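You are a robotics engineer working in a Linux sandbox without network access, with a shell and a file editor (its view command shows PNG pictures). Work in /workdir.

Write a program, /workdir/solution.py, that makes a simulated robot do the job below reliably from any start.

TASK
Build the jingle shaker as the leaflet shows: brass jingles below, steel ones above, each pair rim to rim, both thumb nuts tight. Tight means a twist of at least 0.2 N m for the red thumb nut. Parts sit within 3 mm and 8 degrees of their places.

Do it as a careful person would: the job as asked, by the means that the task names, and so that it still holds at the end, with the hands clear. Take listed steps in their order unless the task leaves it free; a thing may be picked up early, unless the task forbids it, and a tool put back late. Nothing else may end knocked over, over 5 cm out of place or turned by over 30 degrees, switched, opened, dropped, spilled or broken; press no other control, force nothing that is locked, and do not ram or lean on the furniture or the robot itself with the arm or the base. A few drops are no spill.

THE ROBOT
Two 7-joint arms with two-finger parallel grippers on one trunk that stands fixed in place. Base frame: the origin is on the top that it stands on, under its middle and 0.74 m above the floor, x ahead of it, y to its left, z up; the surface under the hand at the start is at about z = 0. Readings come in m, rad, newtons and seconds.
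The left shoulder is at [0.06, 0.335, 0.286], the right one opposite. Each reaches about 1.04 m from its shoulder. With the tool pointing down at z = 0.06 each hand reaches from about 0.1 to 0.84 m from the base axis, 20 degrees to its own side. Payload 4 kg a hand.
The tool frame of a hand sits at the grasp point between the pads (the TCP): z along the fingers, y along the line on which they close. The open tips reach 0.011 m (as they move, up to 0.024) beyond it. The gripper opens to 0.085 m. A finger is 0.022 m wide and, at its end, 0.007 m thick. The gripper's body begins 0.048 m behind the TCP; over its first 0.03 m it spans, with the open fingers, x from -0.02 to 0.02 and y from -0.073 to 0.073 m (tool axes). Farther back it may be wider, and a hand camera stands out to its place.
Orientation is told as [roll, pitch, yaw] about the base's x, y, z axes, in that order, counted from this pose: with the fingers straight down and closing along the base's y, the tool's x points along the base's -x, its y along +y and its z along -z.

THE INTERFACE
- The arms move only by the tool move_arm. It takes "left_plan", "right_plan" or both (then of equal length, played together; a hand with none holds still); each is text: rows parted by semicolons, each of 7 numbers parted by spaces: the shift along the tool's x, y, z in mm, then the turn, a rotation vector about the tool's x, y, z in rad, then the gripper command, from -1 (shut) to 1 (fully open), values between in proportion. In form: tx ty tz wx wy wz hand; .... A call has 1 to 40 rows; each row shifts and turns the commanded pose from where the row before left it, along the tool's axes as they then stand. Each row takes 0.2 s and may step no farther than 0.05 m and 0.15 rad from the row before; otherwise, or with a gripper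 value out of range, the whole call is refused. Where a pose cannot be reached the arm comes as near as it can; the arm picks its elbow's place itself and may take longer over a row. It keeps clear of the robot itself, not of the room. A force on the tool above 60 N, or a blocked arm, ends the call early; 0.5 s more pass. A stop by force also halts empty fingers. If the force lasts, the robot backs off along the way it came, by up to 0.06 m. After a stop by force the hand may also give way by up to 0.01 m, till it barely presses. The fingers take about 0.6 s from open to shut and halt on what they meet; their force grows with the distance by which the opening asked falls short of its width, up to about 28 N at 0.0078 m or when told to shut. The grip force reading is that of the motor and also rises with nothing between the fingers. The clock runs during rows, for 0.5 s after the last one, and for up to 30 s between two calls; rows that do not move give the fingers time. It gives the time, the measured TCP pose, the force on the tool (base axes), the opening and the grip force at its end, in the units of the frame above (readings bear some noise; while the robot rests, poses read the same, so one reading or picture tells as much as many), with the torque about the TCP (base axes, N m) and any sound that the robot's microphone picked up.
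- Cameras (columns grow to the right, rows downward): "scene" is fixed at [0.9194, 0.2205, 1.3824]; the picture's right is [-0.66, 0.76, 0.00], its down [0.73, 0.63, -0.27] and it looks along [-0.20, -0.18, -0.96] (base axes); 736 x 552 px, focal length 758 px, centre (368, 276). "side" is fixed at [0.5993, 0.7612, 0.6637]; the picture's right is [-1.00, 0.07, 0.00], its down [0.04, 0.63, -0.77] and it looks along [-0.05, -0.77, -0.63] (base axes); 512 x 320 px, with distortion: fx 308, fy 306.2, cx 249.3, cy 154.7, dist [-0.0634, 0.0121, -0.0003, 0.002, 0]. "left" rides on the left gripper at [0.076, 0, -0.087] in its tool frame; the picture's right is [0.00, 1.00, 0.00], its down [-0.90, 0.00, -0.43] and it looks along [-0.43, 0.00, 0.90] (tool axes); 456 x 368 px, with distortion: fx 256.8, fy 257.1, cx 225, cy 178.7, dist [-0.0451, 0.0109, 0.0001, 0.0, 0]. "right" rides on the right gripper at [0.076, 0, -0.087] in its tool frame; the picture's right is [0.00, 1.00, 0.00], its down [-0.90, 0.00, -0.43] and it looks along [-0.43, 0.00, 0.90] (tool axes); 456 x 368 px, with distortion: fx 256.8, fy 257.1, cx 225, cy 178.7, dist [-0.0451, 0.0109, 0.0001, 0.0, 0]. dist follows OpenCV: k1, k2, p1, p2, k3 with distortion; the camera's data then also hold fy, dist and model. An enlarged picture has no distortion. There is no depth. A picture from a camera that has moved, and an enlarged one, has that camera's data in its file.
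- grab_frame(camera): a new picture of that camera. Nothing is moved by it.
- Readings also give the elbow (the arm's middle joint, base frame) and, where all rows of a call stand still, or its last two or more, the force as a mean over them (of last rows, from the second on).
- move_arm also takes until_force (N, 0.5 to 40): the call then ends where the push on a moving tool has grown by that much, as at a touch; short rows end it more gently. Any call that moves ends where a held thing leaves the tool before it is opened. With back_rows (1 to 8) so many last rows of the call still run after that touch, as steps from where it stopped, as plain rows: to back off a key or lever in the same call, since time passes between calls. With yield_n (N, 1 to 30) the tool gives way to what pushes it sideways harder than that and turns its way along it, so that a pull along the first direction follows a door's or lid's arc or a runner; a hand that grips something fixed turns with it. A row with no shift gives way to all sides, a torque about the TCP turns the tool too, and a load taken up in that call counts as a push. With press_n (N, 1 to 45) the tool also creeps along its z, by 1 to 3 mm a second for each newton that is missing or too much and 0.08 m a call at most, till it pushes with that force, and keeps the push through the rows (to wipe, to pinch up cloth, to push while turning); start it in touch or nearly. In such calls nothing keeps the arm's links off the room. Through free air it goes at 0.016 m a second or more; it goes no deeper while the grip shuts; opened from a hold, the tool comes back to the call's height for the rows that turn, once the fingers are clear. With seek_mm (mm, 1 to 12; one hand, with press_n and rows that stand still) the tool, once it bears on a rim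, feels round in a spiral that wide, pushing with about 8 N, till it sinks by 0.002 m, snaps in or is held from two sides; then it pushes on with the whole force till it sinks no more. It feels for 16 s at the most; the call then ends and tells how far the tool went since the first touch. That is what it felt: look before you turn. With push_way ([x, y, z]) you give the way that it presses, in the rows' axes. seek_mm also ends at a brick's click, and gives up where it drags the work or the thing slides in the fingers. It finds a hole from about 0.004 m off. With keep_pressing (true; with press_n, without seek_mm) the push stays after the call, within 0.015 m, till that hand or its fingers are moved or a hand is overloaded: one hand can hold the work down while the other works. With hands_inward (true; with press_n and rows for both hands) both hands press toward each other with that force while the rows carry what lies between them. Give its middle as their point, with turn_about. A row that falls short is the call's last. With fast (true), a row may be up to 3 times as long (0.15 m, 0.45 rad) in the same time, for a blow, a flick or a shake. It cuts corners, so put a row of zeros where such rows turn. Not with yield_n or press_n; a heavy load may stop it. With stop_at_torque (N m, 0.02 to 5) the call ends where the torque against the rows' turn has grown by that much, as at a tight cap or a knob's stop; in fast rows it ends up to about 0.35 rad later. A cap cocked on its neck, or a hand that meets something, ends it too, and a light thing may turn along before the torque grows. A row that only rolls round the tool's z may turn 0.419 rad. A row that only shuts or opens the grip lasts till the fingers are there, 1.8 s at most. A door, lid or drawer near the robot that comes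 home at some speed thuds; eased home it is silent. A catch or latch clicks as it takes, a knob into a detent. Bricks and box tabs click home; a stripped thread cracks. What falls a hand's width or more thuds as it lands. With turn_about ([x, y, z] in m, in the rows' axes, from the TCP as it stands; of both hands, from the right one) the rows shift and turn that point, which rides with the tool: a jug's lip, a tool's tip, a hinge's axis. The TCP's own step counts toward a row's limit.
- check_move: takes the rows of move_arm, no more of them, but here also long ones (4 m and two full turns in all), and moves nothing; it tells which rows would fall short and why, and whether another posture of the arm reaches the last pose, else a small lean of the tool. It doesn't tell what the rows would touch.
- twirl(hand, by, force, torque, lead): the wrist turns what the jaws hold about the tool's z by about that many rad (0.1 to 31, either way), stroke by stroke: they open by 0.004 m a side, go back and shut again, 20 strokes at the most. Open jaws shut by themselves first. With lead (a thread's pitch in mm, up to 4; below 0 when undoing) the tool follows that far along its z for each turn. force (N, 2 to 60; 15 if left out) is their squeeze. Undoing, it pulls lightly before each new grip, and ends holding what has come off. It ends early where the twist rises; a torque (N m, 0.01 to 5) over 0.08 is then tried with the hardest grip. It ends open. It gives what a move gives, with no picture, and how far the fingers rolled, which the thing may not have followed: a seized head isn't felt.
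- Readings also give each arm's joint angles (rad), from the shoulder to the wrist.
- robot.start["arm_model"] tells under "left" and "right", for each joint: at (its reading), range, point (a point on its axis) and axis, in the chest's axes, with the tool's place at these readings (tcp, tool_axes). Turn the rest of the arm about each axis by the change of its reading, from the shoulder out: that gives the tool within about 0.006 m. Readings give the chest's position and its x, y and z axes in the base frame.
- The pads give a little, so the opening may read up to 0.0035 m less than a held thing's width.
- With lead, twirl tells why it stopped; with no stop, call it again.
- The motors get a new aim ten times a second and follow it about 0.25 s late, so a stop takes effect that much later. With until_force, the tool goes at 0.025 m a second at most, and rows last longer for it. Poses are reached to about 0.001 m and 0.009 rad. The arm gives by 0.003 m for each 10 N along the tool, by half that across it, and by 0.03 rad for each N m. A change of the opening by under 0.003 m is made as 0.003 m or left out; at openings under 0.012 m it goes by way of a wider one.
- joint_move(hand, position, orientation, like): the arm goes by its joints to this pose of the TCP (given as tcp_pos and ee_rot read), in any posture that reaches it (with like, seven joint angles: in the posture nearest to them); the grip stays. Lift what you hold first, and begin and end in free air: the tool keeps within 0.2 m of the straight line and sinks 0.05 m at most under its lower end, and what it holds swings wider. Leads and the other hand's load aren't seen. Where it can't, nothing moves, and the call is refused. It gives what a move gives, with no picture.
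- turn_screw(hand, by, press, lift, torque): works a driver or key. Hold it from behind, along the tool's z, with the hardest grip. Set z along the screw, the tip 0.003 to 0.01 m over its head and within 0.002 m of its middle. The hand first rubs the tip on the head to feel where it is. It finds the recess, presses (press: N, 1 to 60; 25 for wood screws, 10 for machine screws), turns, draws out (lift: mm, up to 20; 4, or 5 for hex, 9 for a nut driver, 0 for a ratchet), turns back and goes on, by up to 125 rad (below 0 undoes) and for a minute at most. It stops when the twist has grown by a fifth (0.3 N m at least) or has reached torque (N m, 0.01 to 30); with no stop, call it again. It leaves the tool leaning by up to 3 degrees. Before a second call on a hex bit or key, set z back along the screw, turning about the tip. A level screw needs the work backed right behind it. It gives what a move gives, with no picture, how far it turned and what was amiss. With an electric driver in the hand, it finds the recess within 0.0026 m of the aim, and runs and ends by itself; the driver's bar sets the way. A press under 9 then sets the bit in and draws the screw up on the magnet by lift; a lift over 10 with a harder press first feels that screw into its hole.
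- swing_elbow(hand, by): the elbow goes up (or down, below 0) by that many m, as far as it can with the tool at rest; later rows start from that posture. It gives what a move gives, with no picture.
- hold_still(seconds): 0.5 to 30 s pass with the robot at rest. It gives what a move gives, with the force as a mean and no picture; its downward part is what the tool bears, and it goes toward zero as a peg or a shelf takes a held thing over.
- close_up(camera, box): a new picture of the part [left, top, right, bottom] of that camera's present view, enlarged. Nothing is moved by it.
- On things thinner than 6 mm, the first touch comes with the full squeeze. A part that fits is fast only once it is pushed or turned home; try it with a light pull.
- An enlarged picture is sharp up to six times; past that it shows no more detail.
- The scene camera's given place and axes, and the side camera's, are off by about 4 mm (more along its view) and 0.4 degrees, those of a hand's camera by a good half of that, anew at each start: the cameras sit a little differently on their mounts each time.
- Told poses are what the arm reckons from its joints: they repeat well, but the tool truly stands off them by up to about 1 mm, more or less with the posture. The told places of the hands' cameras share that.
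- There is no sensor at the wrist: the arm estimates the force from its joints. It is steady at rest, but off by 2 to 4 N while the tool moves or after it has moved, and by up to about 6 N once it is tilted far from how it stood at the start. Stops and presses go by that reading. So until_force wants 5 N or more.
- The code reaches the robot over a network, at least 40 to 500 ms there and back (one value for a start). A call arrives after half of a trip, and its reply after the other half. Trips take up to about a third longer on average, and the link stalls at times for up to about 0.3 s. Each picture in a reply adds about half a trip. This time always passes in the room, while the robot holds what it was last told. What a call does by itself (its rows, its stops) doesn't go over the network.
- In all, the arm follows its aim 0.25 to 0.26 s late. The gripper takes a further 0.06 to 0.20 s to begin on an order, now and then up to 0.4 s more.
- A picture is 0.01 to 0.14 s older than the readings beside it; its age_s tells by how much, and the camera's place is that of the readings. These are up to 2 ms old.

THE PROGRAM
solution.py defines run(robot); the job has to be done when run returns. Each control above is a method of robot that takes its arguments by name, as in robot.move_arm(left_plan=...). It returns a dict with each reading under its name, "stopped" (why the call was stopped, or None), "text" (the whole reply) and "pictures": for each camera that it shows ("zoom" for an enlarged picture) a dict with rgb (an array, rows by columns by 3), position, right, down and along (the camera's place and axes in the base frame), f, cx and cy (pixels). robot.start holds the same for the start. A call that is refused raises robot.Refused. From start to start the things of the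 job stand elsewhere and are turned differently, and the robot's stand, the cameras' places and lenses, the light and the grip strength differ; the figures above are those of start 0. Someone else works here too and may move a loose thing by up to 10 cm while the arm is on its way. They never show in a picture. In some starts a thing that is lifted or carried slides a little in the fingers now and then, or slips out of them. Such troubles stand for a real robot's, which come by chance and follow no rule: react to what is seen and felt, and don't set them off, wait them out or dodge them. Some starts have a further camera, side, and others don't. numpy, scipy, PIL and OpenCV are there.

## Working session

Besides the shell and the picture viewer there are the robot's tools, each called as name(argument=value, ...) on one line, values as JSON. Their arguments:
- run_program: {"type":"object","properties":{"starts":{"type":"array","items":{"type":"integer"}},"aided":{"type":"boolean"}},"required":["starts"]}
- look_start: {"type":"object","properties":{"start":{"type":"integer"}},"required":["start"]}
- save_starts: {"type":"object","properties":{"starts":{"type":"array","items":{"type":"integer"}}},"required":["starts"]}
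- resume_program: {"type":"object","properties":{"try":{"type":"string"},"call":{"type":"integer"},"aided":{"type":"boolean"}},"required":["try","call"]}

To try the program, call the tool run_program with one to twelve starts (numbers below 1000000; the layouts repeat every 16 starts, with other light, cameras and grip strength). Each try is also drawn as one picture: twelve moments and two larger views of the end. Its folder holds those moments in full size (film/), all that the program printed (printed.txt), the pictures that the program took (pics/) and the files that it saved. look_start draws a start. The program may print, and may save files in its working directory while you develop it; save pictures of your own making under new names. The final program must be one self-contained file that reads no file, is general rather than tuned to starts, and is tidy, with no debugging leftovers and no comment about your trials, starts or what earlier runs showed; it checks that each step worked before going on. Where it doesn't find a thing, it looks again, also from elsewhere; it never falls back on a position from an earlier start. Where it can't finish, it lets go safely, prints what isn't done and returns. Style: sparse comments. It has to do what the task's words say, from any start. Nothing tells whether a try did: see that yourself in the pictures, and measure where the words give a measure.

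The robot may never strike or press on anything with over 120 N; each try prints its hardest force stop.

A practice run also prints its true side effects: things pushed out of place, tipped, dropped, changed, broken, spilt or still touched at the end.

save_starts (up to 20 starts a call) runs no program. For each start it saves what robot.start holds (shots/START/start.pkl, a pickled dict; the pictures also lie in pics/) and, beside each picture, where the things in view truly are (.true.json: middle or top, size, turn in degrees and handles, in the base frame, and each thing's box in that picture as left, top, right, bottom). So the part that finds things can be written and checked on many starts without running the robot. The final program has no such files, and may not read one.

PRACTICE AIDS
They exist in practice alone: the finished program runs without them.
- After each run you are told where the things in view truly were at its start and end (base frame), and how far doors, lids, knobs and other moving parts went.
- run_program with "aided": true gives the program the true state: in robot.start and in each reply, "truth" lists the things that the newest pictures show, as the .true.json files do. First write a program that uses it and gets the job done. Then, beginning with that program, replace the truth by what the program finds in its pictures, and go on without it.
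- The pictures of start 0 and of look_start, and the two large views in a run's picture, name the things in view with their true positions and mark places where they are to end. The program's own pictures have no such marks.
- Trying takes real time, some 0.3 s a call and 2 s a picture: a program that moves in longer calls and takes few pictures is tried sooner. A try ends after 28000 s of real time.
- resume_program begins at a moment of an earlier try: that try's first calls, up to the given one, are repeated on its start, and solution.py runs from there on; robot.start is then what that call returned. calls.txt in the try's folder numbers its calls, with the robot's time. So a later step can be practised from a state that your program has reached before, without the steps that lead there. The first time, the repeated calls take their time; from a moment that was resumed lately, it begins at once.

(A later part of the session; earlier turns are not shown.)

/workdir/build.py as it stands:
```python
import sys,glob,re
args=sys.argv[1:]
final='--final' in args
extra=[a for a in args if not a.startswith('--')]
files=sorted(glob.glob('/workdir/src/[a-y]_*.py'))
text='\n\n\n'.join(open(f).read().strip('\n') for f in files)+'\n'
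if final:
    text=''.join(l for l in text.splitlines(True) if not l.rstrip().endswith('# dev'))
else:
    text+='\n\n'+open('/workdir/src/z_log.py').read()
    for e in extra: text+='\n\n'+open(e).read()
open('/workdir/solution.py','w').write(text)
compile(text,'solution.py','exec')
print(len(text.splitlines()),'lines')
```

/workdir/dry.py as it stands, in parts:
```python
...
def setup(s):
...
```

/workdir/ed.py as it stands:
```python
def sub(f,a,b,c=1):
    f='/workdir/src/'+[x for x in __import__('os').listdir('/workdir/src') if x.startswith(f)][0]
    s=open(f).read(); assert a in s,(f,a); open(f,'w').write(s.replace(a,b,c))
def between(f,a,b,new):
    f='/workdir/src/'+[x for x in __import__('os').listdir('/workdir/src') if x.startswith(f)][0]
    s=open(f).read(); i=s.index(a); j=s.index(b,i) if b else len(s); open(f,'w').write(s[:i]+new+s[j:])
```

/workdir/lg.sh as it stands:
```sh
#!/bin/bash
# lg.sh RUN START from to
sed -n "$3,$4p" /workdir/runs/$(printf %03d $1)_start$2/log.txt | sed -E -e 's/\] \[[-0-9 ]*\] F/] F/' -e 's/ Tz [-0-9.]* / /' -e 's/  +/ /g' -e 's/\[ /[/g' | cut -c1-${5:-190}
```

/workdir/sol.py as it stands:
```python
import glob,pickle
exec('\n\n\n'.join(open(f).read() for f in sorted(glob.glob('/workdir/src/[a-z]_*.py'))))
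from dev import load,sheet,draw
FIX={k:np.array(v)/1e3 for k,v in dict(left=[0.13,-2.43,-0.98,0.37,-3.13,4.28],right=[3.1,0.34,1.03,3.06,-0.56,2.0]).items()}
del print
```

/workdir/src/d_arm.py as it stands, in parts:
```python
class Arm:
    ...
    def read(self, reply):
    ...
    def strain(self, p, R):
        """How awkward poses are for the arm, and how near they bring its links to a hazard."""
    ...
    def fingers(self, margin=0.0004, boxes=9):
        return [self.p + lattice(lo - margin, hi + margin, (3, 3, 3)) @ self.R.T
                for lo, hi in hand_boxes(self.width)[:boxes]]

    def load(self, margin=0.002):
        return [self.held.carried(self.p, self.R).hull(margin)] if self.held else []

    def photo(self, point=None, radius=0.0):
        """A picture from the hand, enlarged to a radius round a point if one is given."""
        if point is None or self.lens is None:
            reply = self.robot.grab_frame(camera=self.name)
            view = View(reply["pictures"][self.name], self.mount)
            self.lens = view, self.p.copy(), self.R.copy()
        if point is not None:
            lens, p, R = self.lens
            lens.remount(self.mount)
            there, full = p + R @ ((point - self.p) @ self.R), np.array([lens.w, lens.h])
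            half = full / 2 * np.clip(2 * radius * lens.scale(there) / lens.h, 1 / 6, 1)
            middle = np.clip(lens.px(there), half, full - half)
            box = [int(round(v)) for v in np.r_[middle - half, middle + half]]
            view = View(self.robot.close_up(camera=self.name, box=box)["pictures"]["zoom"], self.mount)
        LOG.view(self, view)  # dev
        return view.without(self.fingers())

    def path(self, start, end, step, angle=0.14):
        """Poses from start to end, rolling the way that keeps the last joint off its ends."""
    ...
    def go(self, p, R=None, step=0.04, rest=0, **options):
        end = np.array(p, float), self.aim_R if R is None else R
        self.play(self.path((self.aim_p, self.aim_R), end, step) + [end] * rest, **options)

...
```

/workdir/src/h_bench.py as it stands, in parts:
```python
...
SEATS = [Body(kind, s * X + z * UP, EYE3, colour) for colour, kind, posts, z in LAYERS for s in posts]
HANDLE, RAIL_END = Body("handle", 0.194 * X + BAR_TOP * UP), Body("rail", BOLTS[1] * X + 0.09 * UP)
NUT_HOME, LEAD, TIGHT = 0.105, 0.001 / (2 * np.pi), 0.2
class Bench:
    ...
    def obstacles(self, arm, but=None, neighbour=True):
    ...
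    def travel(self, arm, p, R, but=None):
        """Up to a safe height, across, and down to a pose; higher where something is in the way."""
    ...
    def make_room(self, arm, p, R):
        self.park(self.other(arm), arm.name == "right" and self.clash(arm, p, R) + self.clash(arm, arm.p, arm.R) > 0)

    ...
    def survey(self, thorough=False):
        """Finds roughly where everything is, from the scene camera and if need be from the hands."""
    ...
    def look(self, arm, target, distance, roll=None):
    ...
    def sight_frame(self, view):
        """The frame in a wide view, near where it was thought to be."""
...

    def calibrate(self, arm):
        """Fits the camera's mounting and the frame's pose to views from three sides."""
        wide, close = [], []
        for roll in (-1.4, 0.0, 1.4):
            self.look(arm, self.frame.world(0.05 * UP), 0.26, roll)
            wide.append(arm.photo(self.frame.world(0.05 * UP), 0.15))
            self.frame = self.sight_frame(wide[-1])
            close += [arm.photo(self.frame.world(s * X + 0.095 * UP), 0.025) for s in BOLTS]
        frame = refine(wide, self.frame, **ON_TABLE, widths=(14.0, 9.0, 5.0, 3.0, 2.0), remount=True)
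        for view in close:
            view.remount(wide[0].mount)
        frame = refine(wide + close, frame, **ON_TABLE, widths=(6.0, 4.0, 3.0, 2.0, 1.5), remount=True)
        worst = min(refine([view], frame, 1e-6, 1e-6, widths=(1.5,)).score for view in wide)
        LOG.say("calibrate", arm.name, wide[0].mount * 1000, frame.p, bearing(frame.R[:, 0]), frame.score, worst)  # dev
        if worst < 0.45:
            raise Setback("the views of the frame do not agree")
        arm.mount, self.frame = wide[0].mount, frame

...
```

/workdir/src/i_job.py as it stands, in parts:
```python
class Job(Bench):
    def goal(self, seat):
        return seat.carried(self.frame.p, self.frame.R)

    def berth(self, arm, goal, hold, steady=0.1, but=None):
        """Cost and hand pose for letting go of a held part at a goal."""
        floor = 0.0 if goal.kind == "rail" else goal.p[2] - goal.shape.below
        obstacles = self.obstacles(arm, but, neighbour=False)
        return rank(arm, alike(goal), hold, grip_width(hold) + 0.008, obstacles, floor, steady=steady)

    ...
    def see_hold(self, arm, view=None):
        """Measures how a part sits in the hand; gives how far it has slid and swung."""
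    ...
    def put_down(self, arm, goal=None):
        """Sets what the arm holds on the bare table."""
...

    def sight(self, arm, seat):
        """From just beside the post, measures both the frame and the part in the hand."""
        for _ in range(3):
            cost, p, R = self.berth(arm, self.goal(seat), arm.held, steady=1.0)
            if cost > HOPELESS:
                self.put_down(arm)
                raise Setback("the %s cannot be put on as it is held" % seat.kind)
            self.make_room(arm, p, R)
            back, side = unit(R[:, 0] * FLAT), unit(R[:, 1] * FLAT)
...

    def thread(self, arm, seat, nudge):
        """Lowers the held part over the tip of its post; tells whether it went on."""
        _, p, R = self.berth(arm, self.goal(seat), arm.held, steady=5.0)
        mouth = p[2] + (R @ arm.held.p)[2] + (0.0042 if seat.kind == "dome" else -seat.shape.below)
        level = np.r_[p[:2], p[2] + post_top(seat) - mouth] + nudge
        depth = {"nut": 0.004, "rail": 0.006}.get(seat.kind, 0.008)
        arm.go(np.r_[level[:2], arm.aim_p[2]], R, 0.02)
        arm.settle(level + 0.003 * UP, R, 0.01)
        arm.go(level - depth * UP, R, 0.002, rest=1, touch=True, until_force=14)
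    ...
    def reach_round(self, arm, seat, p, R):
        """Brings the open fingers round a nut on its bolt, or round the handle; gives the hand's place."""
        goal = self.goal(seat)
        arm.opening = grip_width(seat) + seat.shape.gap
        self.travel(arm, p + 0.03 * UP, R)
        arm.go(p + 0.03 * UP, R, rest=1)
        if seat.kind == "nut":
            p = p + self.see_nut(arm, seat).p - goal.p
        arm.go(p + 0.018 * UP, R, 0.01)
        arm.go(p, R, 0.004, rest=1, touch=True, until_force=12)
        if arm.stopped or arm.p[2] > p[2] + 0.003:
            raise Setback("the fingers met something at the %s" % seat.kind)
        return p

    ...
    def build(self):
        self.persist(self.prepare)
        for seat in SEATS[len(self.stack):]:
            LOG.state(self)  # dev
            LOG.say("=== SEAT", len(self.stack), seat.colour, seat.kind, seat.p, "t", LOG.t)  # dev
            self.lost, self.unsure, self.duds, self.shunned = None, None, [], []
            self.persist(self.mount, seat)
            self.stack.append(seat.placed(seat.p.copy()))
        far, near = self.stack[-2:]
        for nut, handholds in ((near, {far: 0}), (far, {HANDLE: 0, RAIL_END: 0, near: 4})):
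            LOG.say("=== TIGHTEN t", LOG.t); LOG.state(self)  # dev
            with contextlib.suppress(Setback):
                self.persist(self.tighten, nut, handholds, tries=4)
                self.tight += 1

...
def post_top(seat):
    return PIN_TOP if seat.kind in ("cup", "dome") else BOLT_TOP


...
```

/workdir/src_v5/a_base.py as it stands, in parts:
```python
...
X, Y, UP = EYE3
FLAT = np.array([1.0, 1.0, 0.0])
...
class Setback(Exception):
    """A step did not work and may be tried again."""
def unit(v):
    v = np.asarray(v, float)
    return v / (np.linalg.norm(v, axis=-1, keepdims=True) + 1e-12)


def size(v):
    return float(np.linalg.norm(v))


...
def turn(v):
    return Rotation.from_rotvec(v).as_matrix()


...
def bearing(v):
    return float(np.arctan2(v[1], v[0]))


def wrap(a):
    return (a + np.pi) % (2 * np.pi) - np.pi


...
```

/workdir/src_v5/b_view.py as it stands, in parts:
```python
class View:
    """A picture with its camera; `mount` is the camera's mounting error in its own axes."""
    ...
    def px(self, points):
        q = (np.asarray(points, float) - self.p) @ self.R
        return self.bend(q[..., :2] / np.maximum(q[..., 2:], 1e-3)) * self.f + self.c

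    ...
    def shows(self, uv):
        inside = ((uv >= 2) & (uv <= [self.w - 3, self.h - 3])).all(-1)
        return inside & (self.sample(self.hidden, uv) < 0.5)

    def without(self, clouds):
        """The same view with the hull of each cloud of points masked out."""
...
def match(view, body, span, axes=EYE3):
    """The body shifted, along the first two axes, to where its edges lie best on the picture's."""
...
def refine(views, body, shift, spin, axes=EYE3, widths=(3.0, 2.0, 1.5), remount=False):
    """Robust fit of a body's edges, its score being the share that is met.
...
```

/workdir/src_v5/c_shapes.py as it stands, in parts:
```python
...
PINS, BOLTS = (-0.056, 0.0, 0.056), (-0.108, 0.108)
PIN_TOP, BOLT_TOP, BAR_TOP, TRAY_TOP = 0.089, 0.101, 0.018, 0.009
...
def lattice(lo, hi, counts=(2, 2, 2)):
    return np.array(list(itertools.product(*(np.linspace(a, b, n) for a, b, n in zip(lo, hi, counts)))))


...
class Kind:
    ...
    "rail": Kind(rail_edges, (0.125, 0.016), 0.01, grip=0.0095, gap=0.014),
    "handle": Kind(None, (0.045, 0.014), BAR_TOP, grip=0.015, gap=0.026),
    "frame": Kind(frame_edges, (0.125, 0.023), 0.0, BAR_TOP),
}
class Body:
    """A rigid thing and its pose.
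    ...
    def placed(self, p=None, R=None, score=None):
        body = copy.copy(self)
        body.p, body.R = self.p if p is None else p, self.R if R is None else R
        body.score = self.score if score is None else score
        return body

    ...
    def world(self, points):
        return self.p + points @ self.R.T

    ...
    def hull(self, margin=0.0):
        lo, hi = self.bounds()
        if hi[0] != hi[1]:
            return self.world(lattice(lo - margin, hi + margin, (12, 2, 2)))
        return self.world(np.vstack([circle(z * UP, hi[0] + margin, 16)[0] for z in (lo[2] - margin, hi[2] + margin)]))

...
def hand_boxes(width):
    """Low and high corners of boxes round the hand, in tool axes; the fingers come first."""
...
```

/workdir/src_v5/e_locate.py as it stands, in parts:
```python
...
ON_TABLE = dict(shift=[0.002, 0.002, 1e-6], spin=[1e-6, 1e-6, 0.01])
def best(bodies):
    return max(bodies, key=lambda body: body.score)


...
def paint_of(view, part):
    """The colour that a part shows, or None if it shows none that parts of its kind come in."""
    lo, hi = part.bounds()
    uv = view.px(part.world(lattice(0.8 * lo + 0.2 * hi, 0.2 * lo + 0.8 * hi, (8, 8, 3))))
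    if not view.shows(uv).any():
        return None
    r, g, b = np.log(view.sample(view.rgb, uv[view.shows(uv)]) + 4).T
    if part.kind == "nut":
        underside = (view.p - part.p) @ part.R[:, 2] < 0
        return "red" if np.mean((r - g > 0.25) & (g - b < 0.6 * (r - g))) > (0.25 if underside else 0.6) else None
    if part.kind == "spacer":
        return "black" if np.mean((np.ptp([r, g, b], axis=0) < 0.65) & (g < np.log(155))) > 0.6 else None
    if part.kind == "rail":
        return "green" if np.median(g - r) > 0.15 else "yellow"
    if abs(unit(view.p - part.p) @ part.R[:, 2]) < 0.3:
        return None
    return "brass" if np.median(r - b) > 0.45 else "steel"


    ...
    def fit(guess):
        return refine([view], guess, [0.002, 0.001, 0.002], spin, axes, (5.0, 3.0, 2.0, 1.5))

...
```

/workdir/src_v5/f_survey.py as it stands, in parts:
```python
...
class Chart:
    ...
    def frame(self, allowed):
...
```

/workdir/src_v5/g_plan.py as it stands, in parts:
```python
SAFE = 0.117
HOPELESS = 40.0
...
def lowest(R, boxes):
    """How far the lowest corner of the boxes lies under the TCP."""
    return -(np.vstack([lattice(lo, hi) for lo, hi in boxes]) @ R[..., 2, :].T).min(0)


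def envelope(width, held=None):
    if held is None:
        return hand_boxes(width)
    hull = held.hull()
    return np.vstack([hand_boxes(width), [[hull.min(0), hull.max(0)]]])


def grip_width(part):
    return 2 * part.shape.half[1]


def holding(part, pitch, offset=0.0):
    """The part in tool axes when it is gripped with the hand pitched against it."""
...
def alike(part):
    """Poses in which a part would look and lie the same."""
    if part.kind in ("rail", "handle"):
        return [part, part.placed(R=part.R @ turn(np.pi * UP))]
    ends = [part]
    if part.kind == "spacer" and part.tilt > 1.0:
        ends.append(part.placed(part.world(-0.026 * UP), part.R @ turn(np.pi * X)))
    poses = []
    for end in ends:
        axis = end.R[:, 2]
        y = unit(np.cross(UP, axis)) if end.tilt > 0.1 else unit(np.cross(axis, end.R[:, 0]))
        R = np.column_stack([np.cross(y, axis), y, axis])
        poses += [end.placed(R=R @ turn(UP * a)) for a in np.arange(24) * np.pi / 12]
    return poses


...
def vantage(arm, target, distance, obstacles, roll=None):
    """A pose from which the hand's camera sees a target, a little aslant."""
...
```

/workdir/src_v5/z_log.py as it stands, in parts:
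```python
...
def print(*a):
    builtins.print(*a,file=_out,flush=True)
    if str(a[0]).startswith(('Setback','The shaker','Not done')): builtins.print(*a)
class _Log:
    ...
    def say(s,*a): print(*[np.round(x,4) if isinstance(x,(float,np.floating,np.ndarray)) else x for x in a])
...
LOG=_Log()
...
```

```bash
cd /workdir && python - <<'E'
from ed import *
sub('i_','{HANDLE: 0, RAIL_END: 0, near: 4}','{RAIL_END: 0, near: 3}')
sub('h_','''HANDLE, RAIL_END = Body("handle", 0.194 * X + BAR_TOP * UP), Body("rail", BOLTS[1] * X + 0.09 * UP)''','''RAIL_END = Body("rail", BOLTS[1] * X + 0.09 * UP)''')
sub('c_','''    "handle": Kind(None, (0.045, 0.014), BAR_TOP, grip=0.015, gap=0.026),\n''','')
sub('g_','if part.kind in ("rail", "handle"):','if part.kind == "rail":')
sub('i_','"""Brings the open fingers round a nut on its bolt, or round the handle; gives the hand\'s place."""','"""Brings the open fingers round a nut on its bolt, or round the top rail\'s end; gives the hand\'s place."""')
E
grep -n -i handle src/*.py | cut -c1-120; ./lg.sh 24 36 690 775 165 | grep -v "travel.*cost 0\.[0-9] \| 0\.[23][0-9]* *\] e "; echo; ./lg.sh 24 74 1005 1045 165 | grep -v "travel.*cost 0\.[0-9] \| 0\.[23][0-9]* *\] e "
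```

```text
src/c_shapes.py:2:# the frame's is on the table under the middle pin, with x toward the handle.
src/h_bench.py:139:        handle = self.frame.world(lattice([0.12, -0.017, 0.0], [0.22, 0.017, BAR_TOP]))
src/h_bench.py:146:            clouds += [self.leaflet] + ([handle] if colour == "red" else [self.frame.hull()] if colou
 r 761.7 [0.581 0.0949 0.1522] e [-0.3 0.3 -0.1] F [0. 2.1 0.2] w 0.0081 0.1 q [1.3 1. 0.5 1.2 0.6 1. -1.1] ed 77 gap 65 
 elbow 0.0775 [0.581 0.0949 0.1522]
 elbow 0.0114 [0.5816 0.0944 0.1525]
survey False (0.9895122051239014, array([0.515, -0.085, 0. ]), 0.049999999999999996) True
loose green 0.96 (0.535 0.362); black 0.82 (0.315 0.062); black 0.66 (0.380 0.180); black 0.64 (0.410 -0.125); black 0.62 (0.380 0.222); black 0.58 (0.630 -0.113); b
 r 779.2 [0.4238 -0.1193 0.1469] e [-0.4 -0.2 -0.1] F [0.3 -0.6 0.3] w 0.0563 0.1 q [0.4 0.5 -0.2 1.8 0.1 0.8 -0.2] ed 24 gap 94 
 r 780.2 [0.4238 -0.1196 0.1473] e [-0.4 -0.5 0.3] F [0.2 -0.8 -0.2] w 0.0563 0.0 q [0.4 0.5 -0.2 1.8 0.1 0.8 -0.2] ed 24 gap 94 
 FIT inspect #146 spacer black score 0.51 [404.8 -134.8 18.2] d [-5.7 3.2 -2.6] tilt 86.1 
 l 790.6 [0.3252 0.0519 0.1472] e [-0.7 0.3 0.2] F [-0.6 1.5 -1.6] w 0.0563 0.1 q [0.6 0.4 -0.2 1.9 0.1 0.8 -0.1] ed 31 gap 123 
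 l 792.3 [0.325 0.0514 0.1463] e [-0.9 -0.2 -0.7] F [0.9 2.4 -1.3] w 0.0563 0.1 q [0.6 0.4 -0.2 1.9 0.1 0.8 -0.1] ed 30 gap 123 
 FIT inspect #147 spacer black score 0.90 [305.5 51.4 9.2] d [-4.7 0.9 -10.7] tilt 90.4 
way 147.6379 left [-0.0019 0. 0.0123] 2.8116
relay 37.5638 9.3921 right [0.01 0. 0.018] 1.5716 [0.5835 -0.0063 0.01 ] [-0.5 -0.866 0. ]
 r 811.5 [0.3237 0.0612 0.1569] e [0.5 -0.3 0.5] F [1.7 -1.6 -0.8] w 0.0344 0.0 q [0.3 0.9 -0.5 1.4 -0.3 1.3 0.6] ed 84 gap 64 
 elbow 0.0844 [0.3237 0.0612 0.1569]
 elbow 0.0087 [0.3238 0.0607 0.1572]
 r 818.1 [0.3216 0.0626 0.0716] e [-1.6 1.1 0.3] F [-0.1 -1.4 -0.1] w 0.0344 0.0 q [0.6 1. -0. 1.4 -0.6 1.3 1. ] ed 10 gap 50 
 r 819.1 [0.3227 0.0629 0.0713] e [-0.5 1.4 0. ] F [0. -1.2 -0.8] w 0.0344 0.1 q [0.6 1. -0. 1.4 -0.6 1.3 1. ] ed 10 gap 49 
 FIT before pick #148 spacer black score 0.85 [304.3 50.4 8.8] d [-1. -1. -0.6] tilt 89.7 
 r 820.2 [0.3219 0.0618 0.0613] e [-0.3 1.4 0. ] F [1. -0.6 0. ] w 0.0344 0.1 q [0.6 1. -0. 1.4 -0.6 1.3 0.9] ed 9 gap 48 
 r 822.4 [0.3225 0.0613 0.0321] e [0.3 0.9 0.8] F [-0.1 -1.8 2.5] w 0.0339 0.1 q [0.6 1. -0. 1.4 -0.6 1.2 1. ] ed 11 gap 42 
 r 824.0 [0.3232 0.0616 0.0327] e [1. 1.2 1.4] F [1.1 -0.2 3. ] w 0.0 25.4 q [0.6 1. -0. 1.4 -0.6 1.2 1. ] ed 12 gap 42 
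Setback: the fingers did not close on the spacer
 r 827.5 [0.3228 0.061 0.0312] e [0.6 0.6 -0.1] F [1. 0.1 1.5] w 0.0081 0.1 q [0.6 1. -0. 1.4 -0.6 1.2 1. ] ed 11 gap 42 
 r 829.9 [0.3218 0.0611 0.1423] e [-0.4 0.7 -0.4] F [0.7 -1.4 -2.3] w 0.0081 0.0 q [0.6 0.8 -0. 1.4 -0.6 1.4 0.9] ed 8 gap 62 
survey False (0.9894281029701233, array([0.515, -0.085, 0. ]), 0.049999999999999996) True
loose green 0.96 (0.535 0.362); black 0.82 (0.315 0.062); black 0.65 (0.410 -0.125); black 0.66 (0.380 0.180); black 0.62 (0.380 0.222); black 0.58 (0.630 -0.113); b
 l 845.6 [0.3941 0.1734 0.1464] e [-0.1 -0.7 -0.6] F [2.5 -0.2 -0.5] w 0.0563 0.0 q [0.4 0.4 -0.1 2. 0. 0.8 -0.1] ed 11 gap 125 
 l 846.6 [0.3944 0.1737 0.1468] e [0.2 -0.4 -0.2] F [2.5 -0.3 -0.3] w 0.0563 0.2 q [0.4 0.4 -0.1 2. 0. 0.8 -0.1] ed 12 gap 125 
 FIT inspect #150 spacer black score 0.00 [380. 180. 33.] d [0. 0. 0.] tilt 0.0 
 l 849.5 [0.325 0.0514 0.1465] e [-0.9 -0.2 -0.5] F [-0.1 -0.4 -1. ] w 0.0563 0.0 q [0.7 0.4 -0.2 1.9 0.1 0.8 -0.1] ed 25 gap 123 
 l 850.5 [0.326 0.0521 0.1466] e [0.1 0.5 -0.4] F [0.6 -1. -0.9] w 0.0563 0.1 q [0.7 0.4 -0.2 1.9 0.1 0.8 -0.1] ed 25 gap 123 
 FIT inspect #151 spacer black score 0.88 [303.8 52. 9. ] d [-6.4 1.6 -11. ] tilt 90.1 
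way 156.264 left [-0.0019 0. 0.0123] 2.8116
relay 46.5595 9.3921 right [0.01 0. 0.018] 1.5716 [0.5835 -0.0063 0.01 ] [-0.5 -0.866 0. ]
 r 870.7 [0.3219 0.063 0.1428] e [0.3 0.8 0.2] F [0.4 -0.9 -0.9] w 0.0339 0.0 q [0.6 0.9 -0. 1.4 -0.6 1.4 0.9] ed 6 gap 62 
 r 874.2 [0.3223 0.0626 0.0703] e [0.7 0.4 -0.9] F [-0.3 -1.2 1. ] w 0.0339 0.1 q [0.6 1. -0. 1.4 -0.6 1.3 1. ] ed 9 gap 49 
 r 875.2 [0.3223 0.0627 0.0705] e [0.7 0.5 -0.7] F [-0.1 -1.3 0.9] w 0.0339 0.1 q [0.6 1. -0. 1.4 -0.6 1.3 1. ] ed 10 gap 49 
 FIT before pick #152 spacer black score 0.89 [302.8 51.3 9. ] d [-0.9 -0.8 -0.1] tilt 89.7 
 r 876.4 [0.3208 0.0614 0.0605] e [0.1 0.1 -0.8] F [0.4 -0.9 0.2] w 0.0339 0.0 q [0.6 1. -0. 1.4 -0.6 1.3 0.9] ed 10 gap 48 
 r 878.4 [0.3211 0.0615 0.0321] e [0.4 0.2 0.8] F [-0.7 -0.7 2.5] w 0.0336 0.1 q [0.6 1. -0. 1.4 -0.6 1.2 1. ] ed 12 gap 42 
 r 880.0 [0.3225 0.0615 0.0323] e [1.8 0.2 1. ] F [1.3 -1.2 2.5] w 0.0 26.9 q [0.6 1. -0. 1.4 -0.6 1.2 1. ] ed 12 gap 42 
Setback: the fingers did not close on the spacer
 r 883.5 [0.3214 0.0606 0.0315] e [0.7 -0.7 0.2] F [-0.2 -1.1 0.3] w 0.0081 0.4 q [0.6 1. -0. 1.4 -0.6 1.2 1. ] ed 12 gap 42 
 r 885.9 [0.3215 0.0611 0.1425] e [0.8 -0.2 -0.2] F [0.6 -0.2 -2.3] w 0.0081 0.0 q [0.6 0.9 -0. 1.4 -0.6 1.4 0.9] ed 9 gap 62 
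survey False (0.9893430471420288, array([0.515, -0.085, 0. ]), 0.049999999999999996) True
loose green 0.96 (0.535 0.362); black 0.76 (0.310 0.067); black 0.65 (0.410 -0.125); black 0.63 (0.380 0.180); black 0.63 (0.380 0.222); black 0.58 (0.630 -0.113); b
 l 904.4 [0.3202 0.057 0.1468] e [-0.7 0.4 -0.2] F [0.2 0.5 -1.3] w 0.0563 0.1 q [0.6 0.4 -0.2 2. 0.1 0.8 -0.1] ed 29 gap 123 
 l 906.1 [0.3212 0.0562 0.1472] e [0.3 -0.4 0.2] F [1.1 1.7 -1.6] w 0.0563 0.0 q [0.6 0.4 -0.2 2. 0.1 0.8 -0.1] ed 29 gap 123 
 FIT inspect #154 spacer black score 0.88 [293.1 58.3 8.8] d [-12.4 3. -11.2] tilt 90.1 
way 221.9735 left [-0.0019 0. 0.0123] 2.8116

 l 1213.9 [0.163 0.0588 0.1474] e [-0.4 0.5 0.4] F [-1.1 -3.1 -1.2] w 0.0555 0.2 q [1.1 0.2 -0.1 2.2 0. 0.7 -0.1] ed 14 gap 293 
 l 1215.0 [0.1635 0.0589 0.1477] e [0.1 0.6 0.7] F [-1. -3.1 -1.3] w 0.0555 0.2 q [1.1 0.2 -0.1 2.2 0. 0.7 -0.1] ed 13 gap 294 
 FIT inspect #211 nut red score 0.97 [149.9 67.3 15.7] d [-7.6 -5.1 -11.8] tilt 0.5 
way 0.0457 right [0. 0. 0.0136] 0.0
 r 1226.7 [0.1489 0.0669 0.1399] e [-1. -0.3 -0. ] F [-0.6 -0.8 -1.8] w 0.0395 0.0 q [0.9 0.5 -0.6 1.9 0.3 0.8 -0.8] ed 84 gap 73 
 elbow 0.0842 [0.1489 0.0669 0.1399]
 elbow 0.0583 [0.1495 0.0662 0.1398]
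 r 1231.6 [0.1496 0.0668 0.069 ] e [-0.3 -0.4 -0.3] F [1.1 2.5 -1.1] w 0.0395 0.0 q [1.1 0.6 -0.3 2. 0.3 0.6 -0.7] ed 59 gap 67 
 r 1232.7 [0.1497 0.0671 0.0695] e [-0.2 -0.1 0.2] F [1.1 2.5 -0.9] w 0.0395 0.1 q [1.1 0.6 -0.3 2. 0.3 0.6 -0.7] ed 59 gap 67 
 FIT before pick #212 nut red score 0.95 [149.1 68. 15.1] d [-0.8 0.7 -0.5] tilt 0.0 
 r 1234.1 [0.1489 0.0684 0.0589] e [-0.2 0.4 0.2] F [0.8 -0.5 -1.7] w 0.0395 0.1 q [1.1 0.6 -0.3 2. 0.3 0.6 -0.7] ed 60 gap 65 
 r 1236.3 [0.1488 0.0677 0.0288] e [-0.3 -0.3 0.1] F [-0.6 0.8 -2.4] w 0.0395 0.0 q [1.2 0.7 -0.3 2. 0.4 0.5 -0.7] ed 58 gap 61 
 r 1238.0 [0.1487 0.0677 0.029 ] e [-0.4 -0.3 0.3] F [0.2 1.6 -2.3] w 0.0 32.4 q [1.2 0.7 -0.3 2. 0.4 0.5 -0.7] ed 56 gap 61 
Setback: the fingers did not close on the nut
 r 1241.8 [0.1487 0.0677 0.0289] e [-0.4 -0.3 0.2] F [0. 1.7 -2.3] w 0.008 0.0 q [1.2 0.7 -0.3 2. 0.4 0.5 -0.7] ed 56 gap 61 
 r 1244.4 [0.149 0.0681 0.1418] e [-0.1 0.1 0.6] F [-1.2 1.1 -2.5] w 0.008 0.0 q [1.1 0.5 -0.4 1.9 0.2 0.8 -0.6] ed 57 gap 75 
survey False None False
```

```bash
cd /workdir && python ov.py 24.36 "[147,148,152,154]" 4 0.9 && cp /tmp/a.png /tmp/b.png && python ov.py 24.74 "[211,212]" 4 0.9 && python -c "
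from PIL import Image
a,b=Image.open('/tmp/b.png'),Image.open('/tmp/a.png'); c=Image.new('RGB',(a.width,a.height+b.height)); c.paste(a,(0,0)); c.paste(b,(0,a.height)); c.save('/tmp/a.png')"; ./lg.sh 24 74 1045 1100 165 | grep -v "^ [lr] \|travel.*cost 0\.[0-9] \|elbow" | head -20; ./lg.sh 24 36 775 830 165 | grep -v "^ [lr] \|travel.*cost 0\.[0-9] \|elbow" | head -12
```

```text
survey True (0.8754555583000183, array([0.46 , 0.075, 0. ]), -2.6131853071795863) True
loose red 0.50 (0.538 0.105); red 0.33 (0.538 0.062); red 0.40 (0.553 0.132); red 0.91 (0.108 0.080);
 FIT inspect #223 nut red score 0.96 [103. 86.5 15.3] d [-4.6 6.5 -12.2] tilt 0.3 
way 0.1159 right [0. 0. 0.0136] 0.0
 FIT before pick #224 nut red score 0.96 [102.3 87.4 14.8] d [-0.6 0.9 -0.5] tilt 0.2 
 FIT sight_frame #225 frame None score 0.80 [462.9 64. -0. ] d [2.9 -11. -0. ] tilt 0.0 yaw -149.27
 FIT sight_frame #226 frame None score 0.78 [462.7 64.2 -0. ] d [-0.2 0.1 -0. ] tilt 0.0 yaw -149.25
 FIT hold #227 nut red score 0.96 [346.5 -3.9 131.5] d [-0.5 0.5 -0.5] tilt 0.1 
 FIT post #228 frame None score 0.82 [463.1 63.8 -0. ] d [0.1 -0.2 0. ] tilt 0.0 yaw -149.46
 FIT hold #229 nut red score 0.96 [370.4 9.3 112.6] d [0.1 0.4 0.7] tilt 0.4 
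 FIT seat #230 nut red score 0.92 [370. 8.8 110.7] d [-0. -0.1 -1.1] tilt 0.4 
=== TIGHTEN t 1336.9
stances [(0.2, 'right', 'nut'), (0.3, 'right', 'nut'), (1.0, 'right', 'nut')]
 FIT sight_frame #231 frame None score 0.86 [464. 62.2 -0. ] d [1. -1.6 -0. ] tilt 0.0 yaw -149.44
way 221.9735 left [-0.0019 0. 0.0123] 2.8116
relay 65.613 9.3921 right [0.01 0. 0.018] 1.5716 [0.5835 -0.0063 0.01 ] [-0.5 -0.866 0. ]
 FIT before pick #155 spacer black score 0.88 [292.4 57.3 8.8] d [-0.6 -1. -0.1] tilt 89.7 
 FIT hold #156 spacer black score 0.87 [598.1 17.9 39. ] d [1.6 1.3 -0.9] tilt 93.9 
 FIT inspect #157 spacer black score 0.97 [598.6 16.5 9.6] d [2.4 -0.2 -0.7] tilt 89.7 
way 36.0396 left [-0.0019 0. 0.0123] 2.8116
relay 9.6309 0.0353 left [-0.0052 0. 0.0095] 2.5916 [0.4475 0.07 0.026 ] [-0. -0. 1.]
 FIT before pick #158 spacer black score 0.81 [598.1 16.4 10. ] d [-0.4 -0.1 0.5] tilt 90.1 
```

View /tmp/a.png

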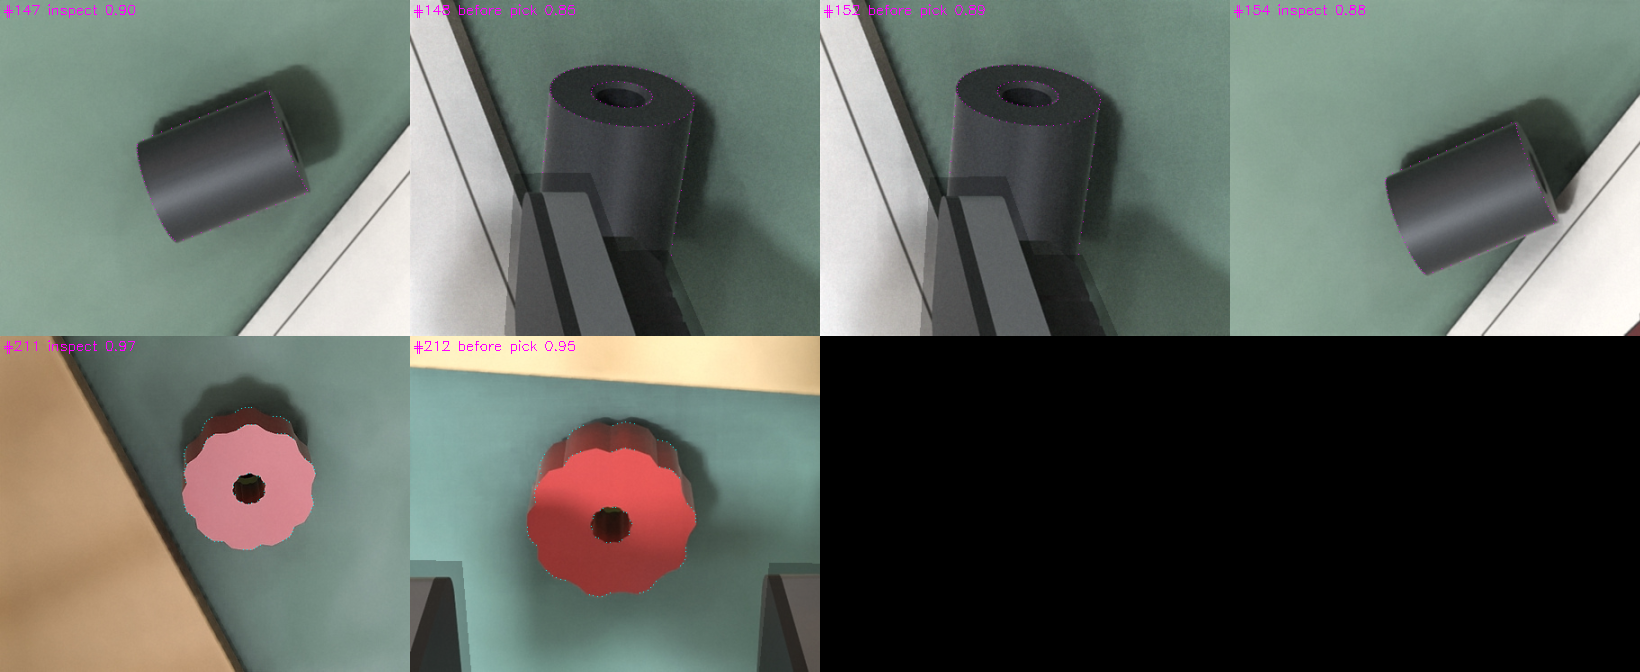

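```bash
cd /workdir && python - <<'E'
from ed import *
sub('d_','''    def photo(self, point=None''','''    def sees(self, places, R, points):
        """From which of these places the hand's camera would see all the points, past its fingers and load."""
        lens, p, S = self.lens
        view = lens.without([p + (cloud - self.p) @ self.R @ S.T for cloud in self.fingers() + self.load()])
        return view.shows(view.px(p + (points - places[:, None]) @ R @ S.T)).all(1)

    def photo(self, point=None''')
between('g_','def envelope(','def grip_width','''def envelope(width, held=None):
    """Boxes round the hand and what it holds."""
    if held is None:
        return hand_boxes(width)
    pieces = [held.hull()[k:k + 16] for k in (0, 12, 20, 32)] if held.kind == "rail" else [held.hull()]
    return np.vstack([hand_boxes(width), [[piece.min(0), piece.max(0)] for piece in pieces]])


''')
between('i_','    def sight(self','    def thread(','''    def stand_beside(self, arm, p, R, tip):
        """Goes to the place nearest over a pose from which a post's tip shows beside the held part."""
        p = np.r_[p[:2], SAFE + lowest(R, envelope(arm.width, arm.held))]
        axes = np.array([unit(R[:, 0] * FLAT), unit(R[:, 1] * FLAT), UP])
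        place = p - 0.027 * axes[0]
        if arm.held.kind == "rail":
            places = p + lattice([-0.22, -0.075, 0.035], [0.16, 0.075, 0.035], (20, 11, 1)) @ axes
            shown = arm.sees(places, R, tip + lattice([-0.01, -0.01, -0.03], [0.01, 0.01, 0.0]))
            place = places[np.argmin(arm.strain(places, R) + 50 * np.linalg.norm(places - p, axis=1) + HOPELESS * ~shown)]
        self.travel(arm, place, R)
        arm.go(place, R, rest=1)

    def sight(self, arm, seat):
        """From just beside the post, measures both the frame and the part in the hand."""
        for _ in range(3):
            cost, p, R = self.berth(arm, self.goal(seat), arm.held, steady=1.0)
            if cost > HOPELESS:
                self.put_down(arm)
                raise Setback("the %s cannot be put on as it is held" % seat.kind)
            self.make_room(arm, p, R)
            post = BOLTS[int(self.frame.R[:, 0] @ R[:, 0] > 0)] if seat.kind == "rail" else seat.p[0]
            tip = post * X + post_top(seat) * UP
            self.stand_beside(arm, p, R, self.frame.world(tip))
            before, wide = self.frame, arm.photo()
            try:
                self.frame = self.sight_frame(wide.without(arm.load()))
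            except Setback:
                self.survey()
                continue
            if size(self.frame.world(0.1 * X) - before.world(0.1 * X)) + size(self.frame.p - before.p) > 0.012:
                continue
            self.see_hold(arm, wide if seat.kind == "rail" else None)
            if seat.kind != "rail":
                views = [view.without(arm.load(0.001)) for view in (wide, arm.photo(self.frame.world(tip), 0.025))]
                self.frame = refine(views, self.frame, **ON_TABLE)
                LOG.fit("post", self.frame, views[1], before)  # dev
                return
            if self.sight_bolts(arm, p, R, tip):
                return
        raise Setback("the frame is not to be seen from the hand")

    def sight_bolts(self, arm, p, R, first):
        """Fixes the frame's pose by the tips of its bolts; tells whether both showed."""
        tips = {}
        for tip in (first, first * [-1, 1, 1]):
            if tips:
                self.stand_beside(arm, p, R, self.frame.world(tip))
            view = arm.photo(self.frame.world(tip), 0.025).without(arm.load())
            seen = best(refine([view], guess, **ON_TABLE) for guess in (self.frame, match(view, self.frame, 0.01)))
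            LOG.fit("bolt", seen, view, self.frame)  # dev
            if seen.score < 0.45:
                return False
            tips[tip[0]] = seen.world(tip) * FLAT
        span = tips[BOLTS[1]] - tips[BOLTS[0]]
        LOG.say("NOTE bolt", seen.score, size(span), np.degrees(wrap(bearing(span) - bearing(self.frame.R[:, 0]))))  # dev
        self.frame = self.frame.placed(sum(tips.values()) / 2, turn(UP * bearing(span)))
        return abs(size(span) - np.ptp(BOLTS)) < 0.002

''')
between('h_','    def calibrate(','        frame = refine(wide, self','''    def calibrate(self, arm):
        """Fits the camera's mounting and the frame's pose to views from three sides, two from each."""
        wide, close = [], []
        for roll, aside in ((-1.4, -1), (-1.4, 1), (0.0, 1), (0.0, -1), (1.4, -1), (1.4, 1)):
            self.look(arm, self.frame.world(0.05 * UP + 0.06 * aside * Y), 0.26, roll)
            wide.append(arm.photo(self.frame.world(0.05 * UP), 0.15))
            self.frame = self.sight_frame(wide[-1])
            close += [arm.photo(self.frame.world(s * X + 0.095 * UP), 0.025) for s in BOLTS]
''')
E
python build.py; cat > /tmp/cal.py <<'E'
import sys; sys.path.insert(0,'/workdir')
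from dry import *
for s in range(16):
    J=setup(s)
    cal=[vantage(a,J.frame.world(0.05*UP+0.06*k*Y),0.26,J.obstacles(a,neighbour=False),roll)[0] for a in J.arms for roll in (-1.4,0,1.4) for k in (-1,1)]
    print(s,np.round(cal,0))
J=setup(10); J.stack+=SEATS[:8]; seat=SEATS[8]
J.travel=lambda arm,p,R:setattr(J,'last',p)
for arm in J.arms:
    pic=J.robot.start['pictures'][arm.name]; q,S=arm.p,arm.R; arm.read(J.robot.start); arm.lens=View(pic),arm.p.copy(),arm.R.copy(); arm.width=0.032; arm.go=lambda *a,**k:None
    for pitch,off in ((0,0),(0,0.06),(0,-0.06),(0.33,0),(-0.33,0),(0.33,0.06),(-0.33,-0.06),(0.33,-0.06)):
        arm.held=holding(seat,pitch,off); c,p,R=J.berth(arm,J.goal(seat),arm.held); out=[]
        for s in BOLTS:
            J.stand_beside(arm,p,R,J.frame.world(s*X+BOLT_TOP*UP)); out.append(np.round([(J.last-p)@unit(R[:,0]*FLAT),(J.last-p)@unit(R[:,1]*FLAT),J.last[2],arm.strain(J.last,R)],3))
        print(arm.name,pitch,off,round(c,1),*out)
E
python /tmp/cal.py
```

```text
1839 lines
0 [0. 0. 0. 0. 0. 0. 0. 0. 0. 0. 0. 0.]
1 [0. 0. 0. 0. 0. 0. 0. 0. 0. 0. 0. 0.]
2 [1. 0. 0. 0. 1. 0. 0. 0. 0. 0. 0. 0.]
3 [0. 1. 0. 1. 0. 1. 0. 0. 0. 0. 0. 0.]
4 [1. 0. 0. 0. 1. 0. 0. 0. 0. 0. 0. 0.]
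5 [0. 1. 0. 1. 0. 1. 0. 0. 0. 0. 0. 0.]
6 [0. 0. 0. 0. 0. 0. 0. 0. 0. 0. 0. 0.]
7 [0. 0. 0. 0. 0. 0. 0. 0. 0. 0. 0. 0.]
8 [0. 0. 0. 0. 0. 0. 0. 0. 0. 0. 0. 0.]
9 [0. 1. 0. 0. 0. 1. 0. 0. 0. 0. 0. 0.]
10 [0. 0. 0. 0. 0. 0. 0. 0. 0. 0. 0. 0.]
11 [0. 0. 0. 0. 0. 0. 0. 1. 0. 1. 0. 1.]
12 [0. 1. 0. 1. 0. 1. 0. 0. 0. 0. 0. 0.]
13 [0. 1. 0. 0. 0. 1. 0. 0. 0. 0. 0. 0.]
14 [0. 0. 0. 0. 0. 0. 0. 0. 0. 0. 0. 0.]
15 [0. 1. 0. 0. 0. 1. 0. 0. 0. 0. 0. 0.]
left 0 0 0.1 [0.02  0.06  0.176 0.   ] [-0.08  -0.06   0.176  0.011]
left 0 0.06 0.1 [-0.04  -0.     0.176  0.   ] [-0.14  -0.06   0.176  0.011]
left 0 -0.06 0.1 [ 0.08  -0.06   0.176  0.   ] [-0.02  -0.06   0.176  0.011]
left 0.33 0 1.1 [-0.     0.06   0.196  0.348] [-0.1    0.06   0.196  0.811]
left -0.33 0 0.1 [ 0.06  -0.075  0.196  0.   ] [-0.02  -0.075  0.196  0.   ]
left 0.33 0.06 0.7 [0.    0.06  0.196 0.156] [-0.16   0.06   0.196  0.811]
left -0.33 -0.06 0.1 [ 0.12  -0.075  0.196  0.   ] [ 0.    -0.075  0.196  0.   ]
left 0.33 -0.06 1.6 [0.04  0.06  0.196 0.427] [-0.04   0.06   0.196  0.811]
right 0 0 0.0 [0.02  0.06  0.176 0.   ] [-0.08  -0.06   0.176  0.   ]
right 0 0.06 0.2 [-0.04  -0.     0.176  0.   ] [-0.14  -0.06   0.176  0.   ]
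right 0 -0.06 0.0 [ 0.08  -0.06   0.176  0.   ] [-0.02  -0.06   0.176  0.   ]
right 0.33 0 0.1 [ 0.    -0.06   0.196  0.   ] [-0.1    0.06   0.196  0.   ]
right -0.33 0 5.2 [-0.04  -0.     0.196  0.063] [-0.04   0.075  0.196  0.   ]
right 0.33 0.06 0.0 [ 0.    -0.06   0.196  0.   ] [-0.16   0.06   0.196  0.   ]
right -0.33 -0.06 0.2 [0.    0.    0.196 0.   ] [-0.     0.075  0.196  0.   ]
right 0.33 -0.06 1.9 [ 0.04  -0.06   0.196  0.   ] [-0.04   0.06   0.196  0.   ]
```

```bash
cd /workdir && python - <<'E'
from ed import *
sub('i_','''            places = p + lattice([-0.22, -0.075, 0.035], [0.16, 0.075, 0.035], (20, 11, 1)) @ axes
            shown = arm.sees(places, R, tip + lattice([-0.01, -0.01, -0.03], [0.01, 0.01, 0.0]))''','''            offsets = lattice([-0.22, 0.045, 0.035], [0.16, 0.085, 0.035], (20, 5, 1))
            places = p + np.vstack([offsets, offsets * [1, -1, 1]]) @ axes
            shown = arm.sees(places, R, tip + lattice([-0.012, -0.008, -0.02], [0.012, 0.008, 0.0]) @ axes)''')
E
python build.py; python /tmp/cal.py | tail -16; ./lg.sh 24 12 560 690 165 | grep -v "^ [lr] \|travel.*cost 0\.[0-9] \|elbow" | head -50
```

```text
1840 lines
left 0 0 0.1 [0.02  0.045 0.176 0.   ] [-0.08  -0.065  0.176  0.01 ]
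left 0 0.06 0.1 [-0.    -0.045  0.176  0.   ] [-0.14  -0.065  0.176  0.01 ]
left 0 -0.06 0.1 [ 0.08  -0.045  0.176  0.   ] [-0.04   0.045  0.176  0.073]
left 0.33 0 1.1 [-0.     0.045  0.196  0.359] [-0.1    0.065  0.196  0.8  ]
left -0.33 0 0.1 [0.06  0.055 0.196 0.   ] [-0.04  -0.065  0.196  0.   ]
left 0.33 0.06 0.7 [0.    0.045 0.196 0.16 ] [-0.16   0.065  0.196  0.8  ]
left -0.33 -0.06 0.1 [0.12  0.055 0.196 0.   ] [-0.     0.055  0.196  0.   ]
left 0.33 -0.06 1.6 [0.04  0.045 0.196 0.442] [-0.04   0.065  0.196  0.8  ]
right 0 0 0.0 [0.02  0.045 0.176 0.   ] [-0.08  -0.065  0.176  0.   ]
right 0 0.06 0.2 [0.    0.045 0.176 0.   ] [-0.14   0.065  0.176  0.   ]
right 0 -0.06 0.0 [ 0.08  -0.045  0.176  0.   ] [-0.04   0.045  0.176  0.   ]
right 0.33 0 0.1 [-0.     0.045  0.196  0.   ] [-0.1   -0.065  0.196  0.   ]
right -0.33 0 5.2 [-0.04   0.045  0.196  0.004] [-0.04   0.065  0.196  0.   ]
right 0.33 0.06 0.0 [-0.    -0.045  0.196  0.   ] [-0.16   0.065  0.196  0.   ]
right -0.33 -0.06 0.2 [-0.     0.045  0.196  0.   ] [-0.     0.055  0.196  0.   ]
right 0.33 -0.06 1.9 [0.04  0.045 0.196 0.   ] [-0.06   0.045  0.196  0.   ]
 FIT before pick #104 rail yellow score 0.50 [529. 115.7 15.5] d [0.3 -5.3 0.9] tilt 9.3 yaw 8.06
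Setback: the fingers did not close on the rail
survey False (0.9867634177207947, array([0.5075, -0.165 , 0. ]), 3.025) True
loose yellow 0.55 (0.530 0.115); green 0.98 (0.523 0.370); steel 0.72 (0.468 -0.350); steel 0.73 (0.475 -0.428); steel 0.71 (0.468 -0.275); steel 0.69 (0.403 -0.428)
survey False (0.9863263368606567, array([0.505, -0.165, 0. ]), 3.025) True
loose yellow 0.55 (0.530 0.115); green 0.98 (0.523 0.370); steel 0.73 (0.475 -0.428); steel 0.72 (0.473 -0.350); steel 0.71 (0.468 -0.275); steel 0.69 (0.403 -0.428)
 FIT inspect #107 rail yellow score 0.66 [534. 108.2 11.1] d [2.9 -5.7 -13.7] tilt 18.5 yaw 10.83
way 1.063 right [0.0302 0. 0.0188] 2.9716
 FIT before pick #108 rail yellow score 0.46 [533. 109.9 9.2] d [-1. 1.4 -1.9] tilt 15.4 yaw 11.99
Setback: the rail is not where it was
survey False (0.9864773750305176, array([0.5075, -0.165 , 0. ]), 3.025) True
loose yellow 0.55 (0.530 0.115); green 0.98 (0.523 0.370); steel 0.73 (0.475 -0.428); steel 0.72 (0.473 -0.350); steel 0.70 (0.403 -0.428); steel 0.71 (0.468 -0.275)
survey False (0.9873328804969788, array([0.5075, -0.165 , 0. ]), 3.025) True
loose yellow 0.55 (0.530 0.115); green 0.98 (0.523 0.370); steel 0.72 (0.473 -0.350); steel 0.73 (0.475 -0.428); steel 0.71 (0.468 -0.275); steel 0.70 (0.403 -0.428)
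 FIT inspect #111 rail yellow score 0.63 [530.6 107.4 12.3] d [0.2 -6.3 -12.6] tilt 15.0 yaw 8.32
way 3.0617 right [0.06 0. 0.0137] 0.0
 FIT before pick #112 rail yellow score 0.50 [530.1 109.1 13.2] d [-0.7 3.2 1.7] tilt 34.6 yaw 8.82
Setback: the rail is not where it was
survey False (0.9869766235351562, array([0.5075, -0.165 , 0. ]), 3.025) True
loose yellow 0.55 (0.530 0.115); green 0.98 (0.523 0.370); steel 0.73 (0.475 -0.428); steel 0.72 (0.473 -0.350); steel 0.71 (0.468 -0.275); steel 0.69 (0.395 -0.353)
survey False (0.9872863292694092, array([0.505, -0.165, 0. ]), 3.025) True
loose yellow 0.55 (0.530 0.115); green 0.98 (0.523 0.370); steel 0.72 (0.473 -0.350); steel 0.73 (0.475 -0.428); steel 0.71 (0.468 -0.275); steel 0.70 (0.403 -0.428)
 FIT inspect #115 rail yellow score 0.73 [531.2 111. -0.8] d [0.7 -2.8 -25.6] tilt 14.9 yaw 8.73
NOTE drag 0.0721 left [-0.0061 0.0446 0. ]
Setback: the left arm did not get where it was sent
survey False (0.9871752858161926, array([0.505, -0.165, 0. ]), 3.025) True
loose yellow 0.56 (0.530 0.115); green 0.98 (0.523 0.370); steel 0.73 (0.475 -0.428); steel 0.73 (0.473 -0.350); steel 0.71 (0.468 -0.275); steel 0.70 (0.403 -0.428)
survey False (0.9872999787330627, array([0.5075, -0.165 , 0. ]), 3.025) True
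loose yellow 0.56 (0.530 0.115); green 0.98 (0.523 0.370); steel 0.73 (0.475 -0.428); steel 0.73 (0.473 -0.350); steel 0.71 (0.468 -0.275); steel 0.70 (0.403 -0.428)
 FIT inspect #118 rail yellow score 0.71 [532.2 111.9 1.2] d [1.8 -1.7 -23.6] tilt 16.0 yaw 8.85
NOTE drag 0.0657 left [-0.0064 0.0445 0. ]
Setback: the left arm did not get where it was sent
survey False (0.9875853657722473, array([0.5075, -0.165 , 0. ]), 3.025) True
loose yellow 0.55 (0.530 0.115); green 0.98 (0.523 0.370); steel 0.73 (0.475 -0.428); steel 0.73 (0.473 -0.350); steel 0.71 (0.468 -0.275); steel 0.70 (0.403 -0.428)
survey False (0.9865788817405701, array([0.5075, -0.165 , 0. ]), 3.025) True
loose yellow 0.55 (0.530 0.115); green 0.98 (0.523 0.370); steel 0.73 (0.473 -0.350); steel 0.73 (0.475 -0.428); steel 0.71 (0.468 -0.275); steel 0.69 (0.395 -0.353)
 FIT inspect #121 rail yellow score 0.66 [535.7 110.1 10.7] d [4.5 -3.8 -14. ] tilt 18.9 yaw 11.24
way 3.6245 right [0.0585 0. 0.0036] 2.9716
 FIT before pick #122 rail yellow score 0.45 [534.6 112.3 10. ] d [-1. 2.3 -0.7] tilt 19.7 yaw 12.31
Setback: the rail is not where it was
Not done. Parts not put on: yellow rail, steel cup, steel cup, steel cup, steel dome, steel dome, steel dome, black spacer, black spacer, green rail, red nut, red nu
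```

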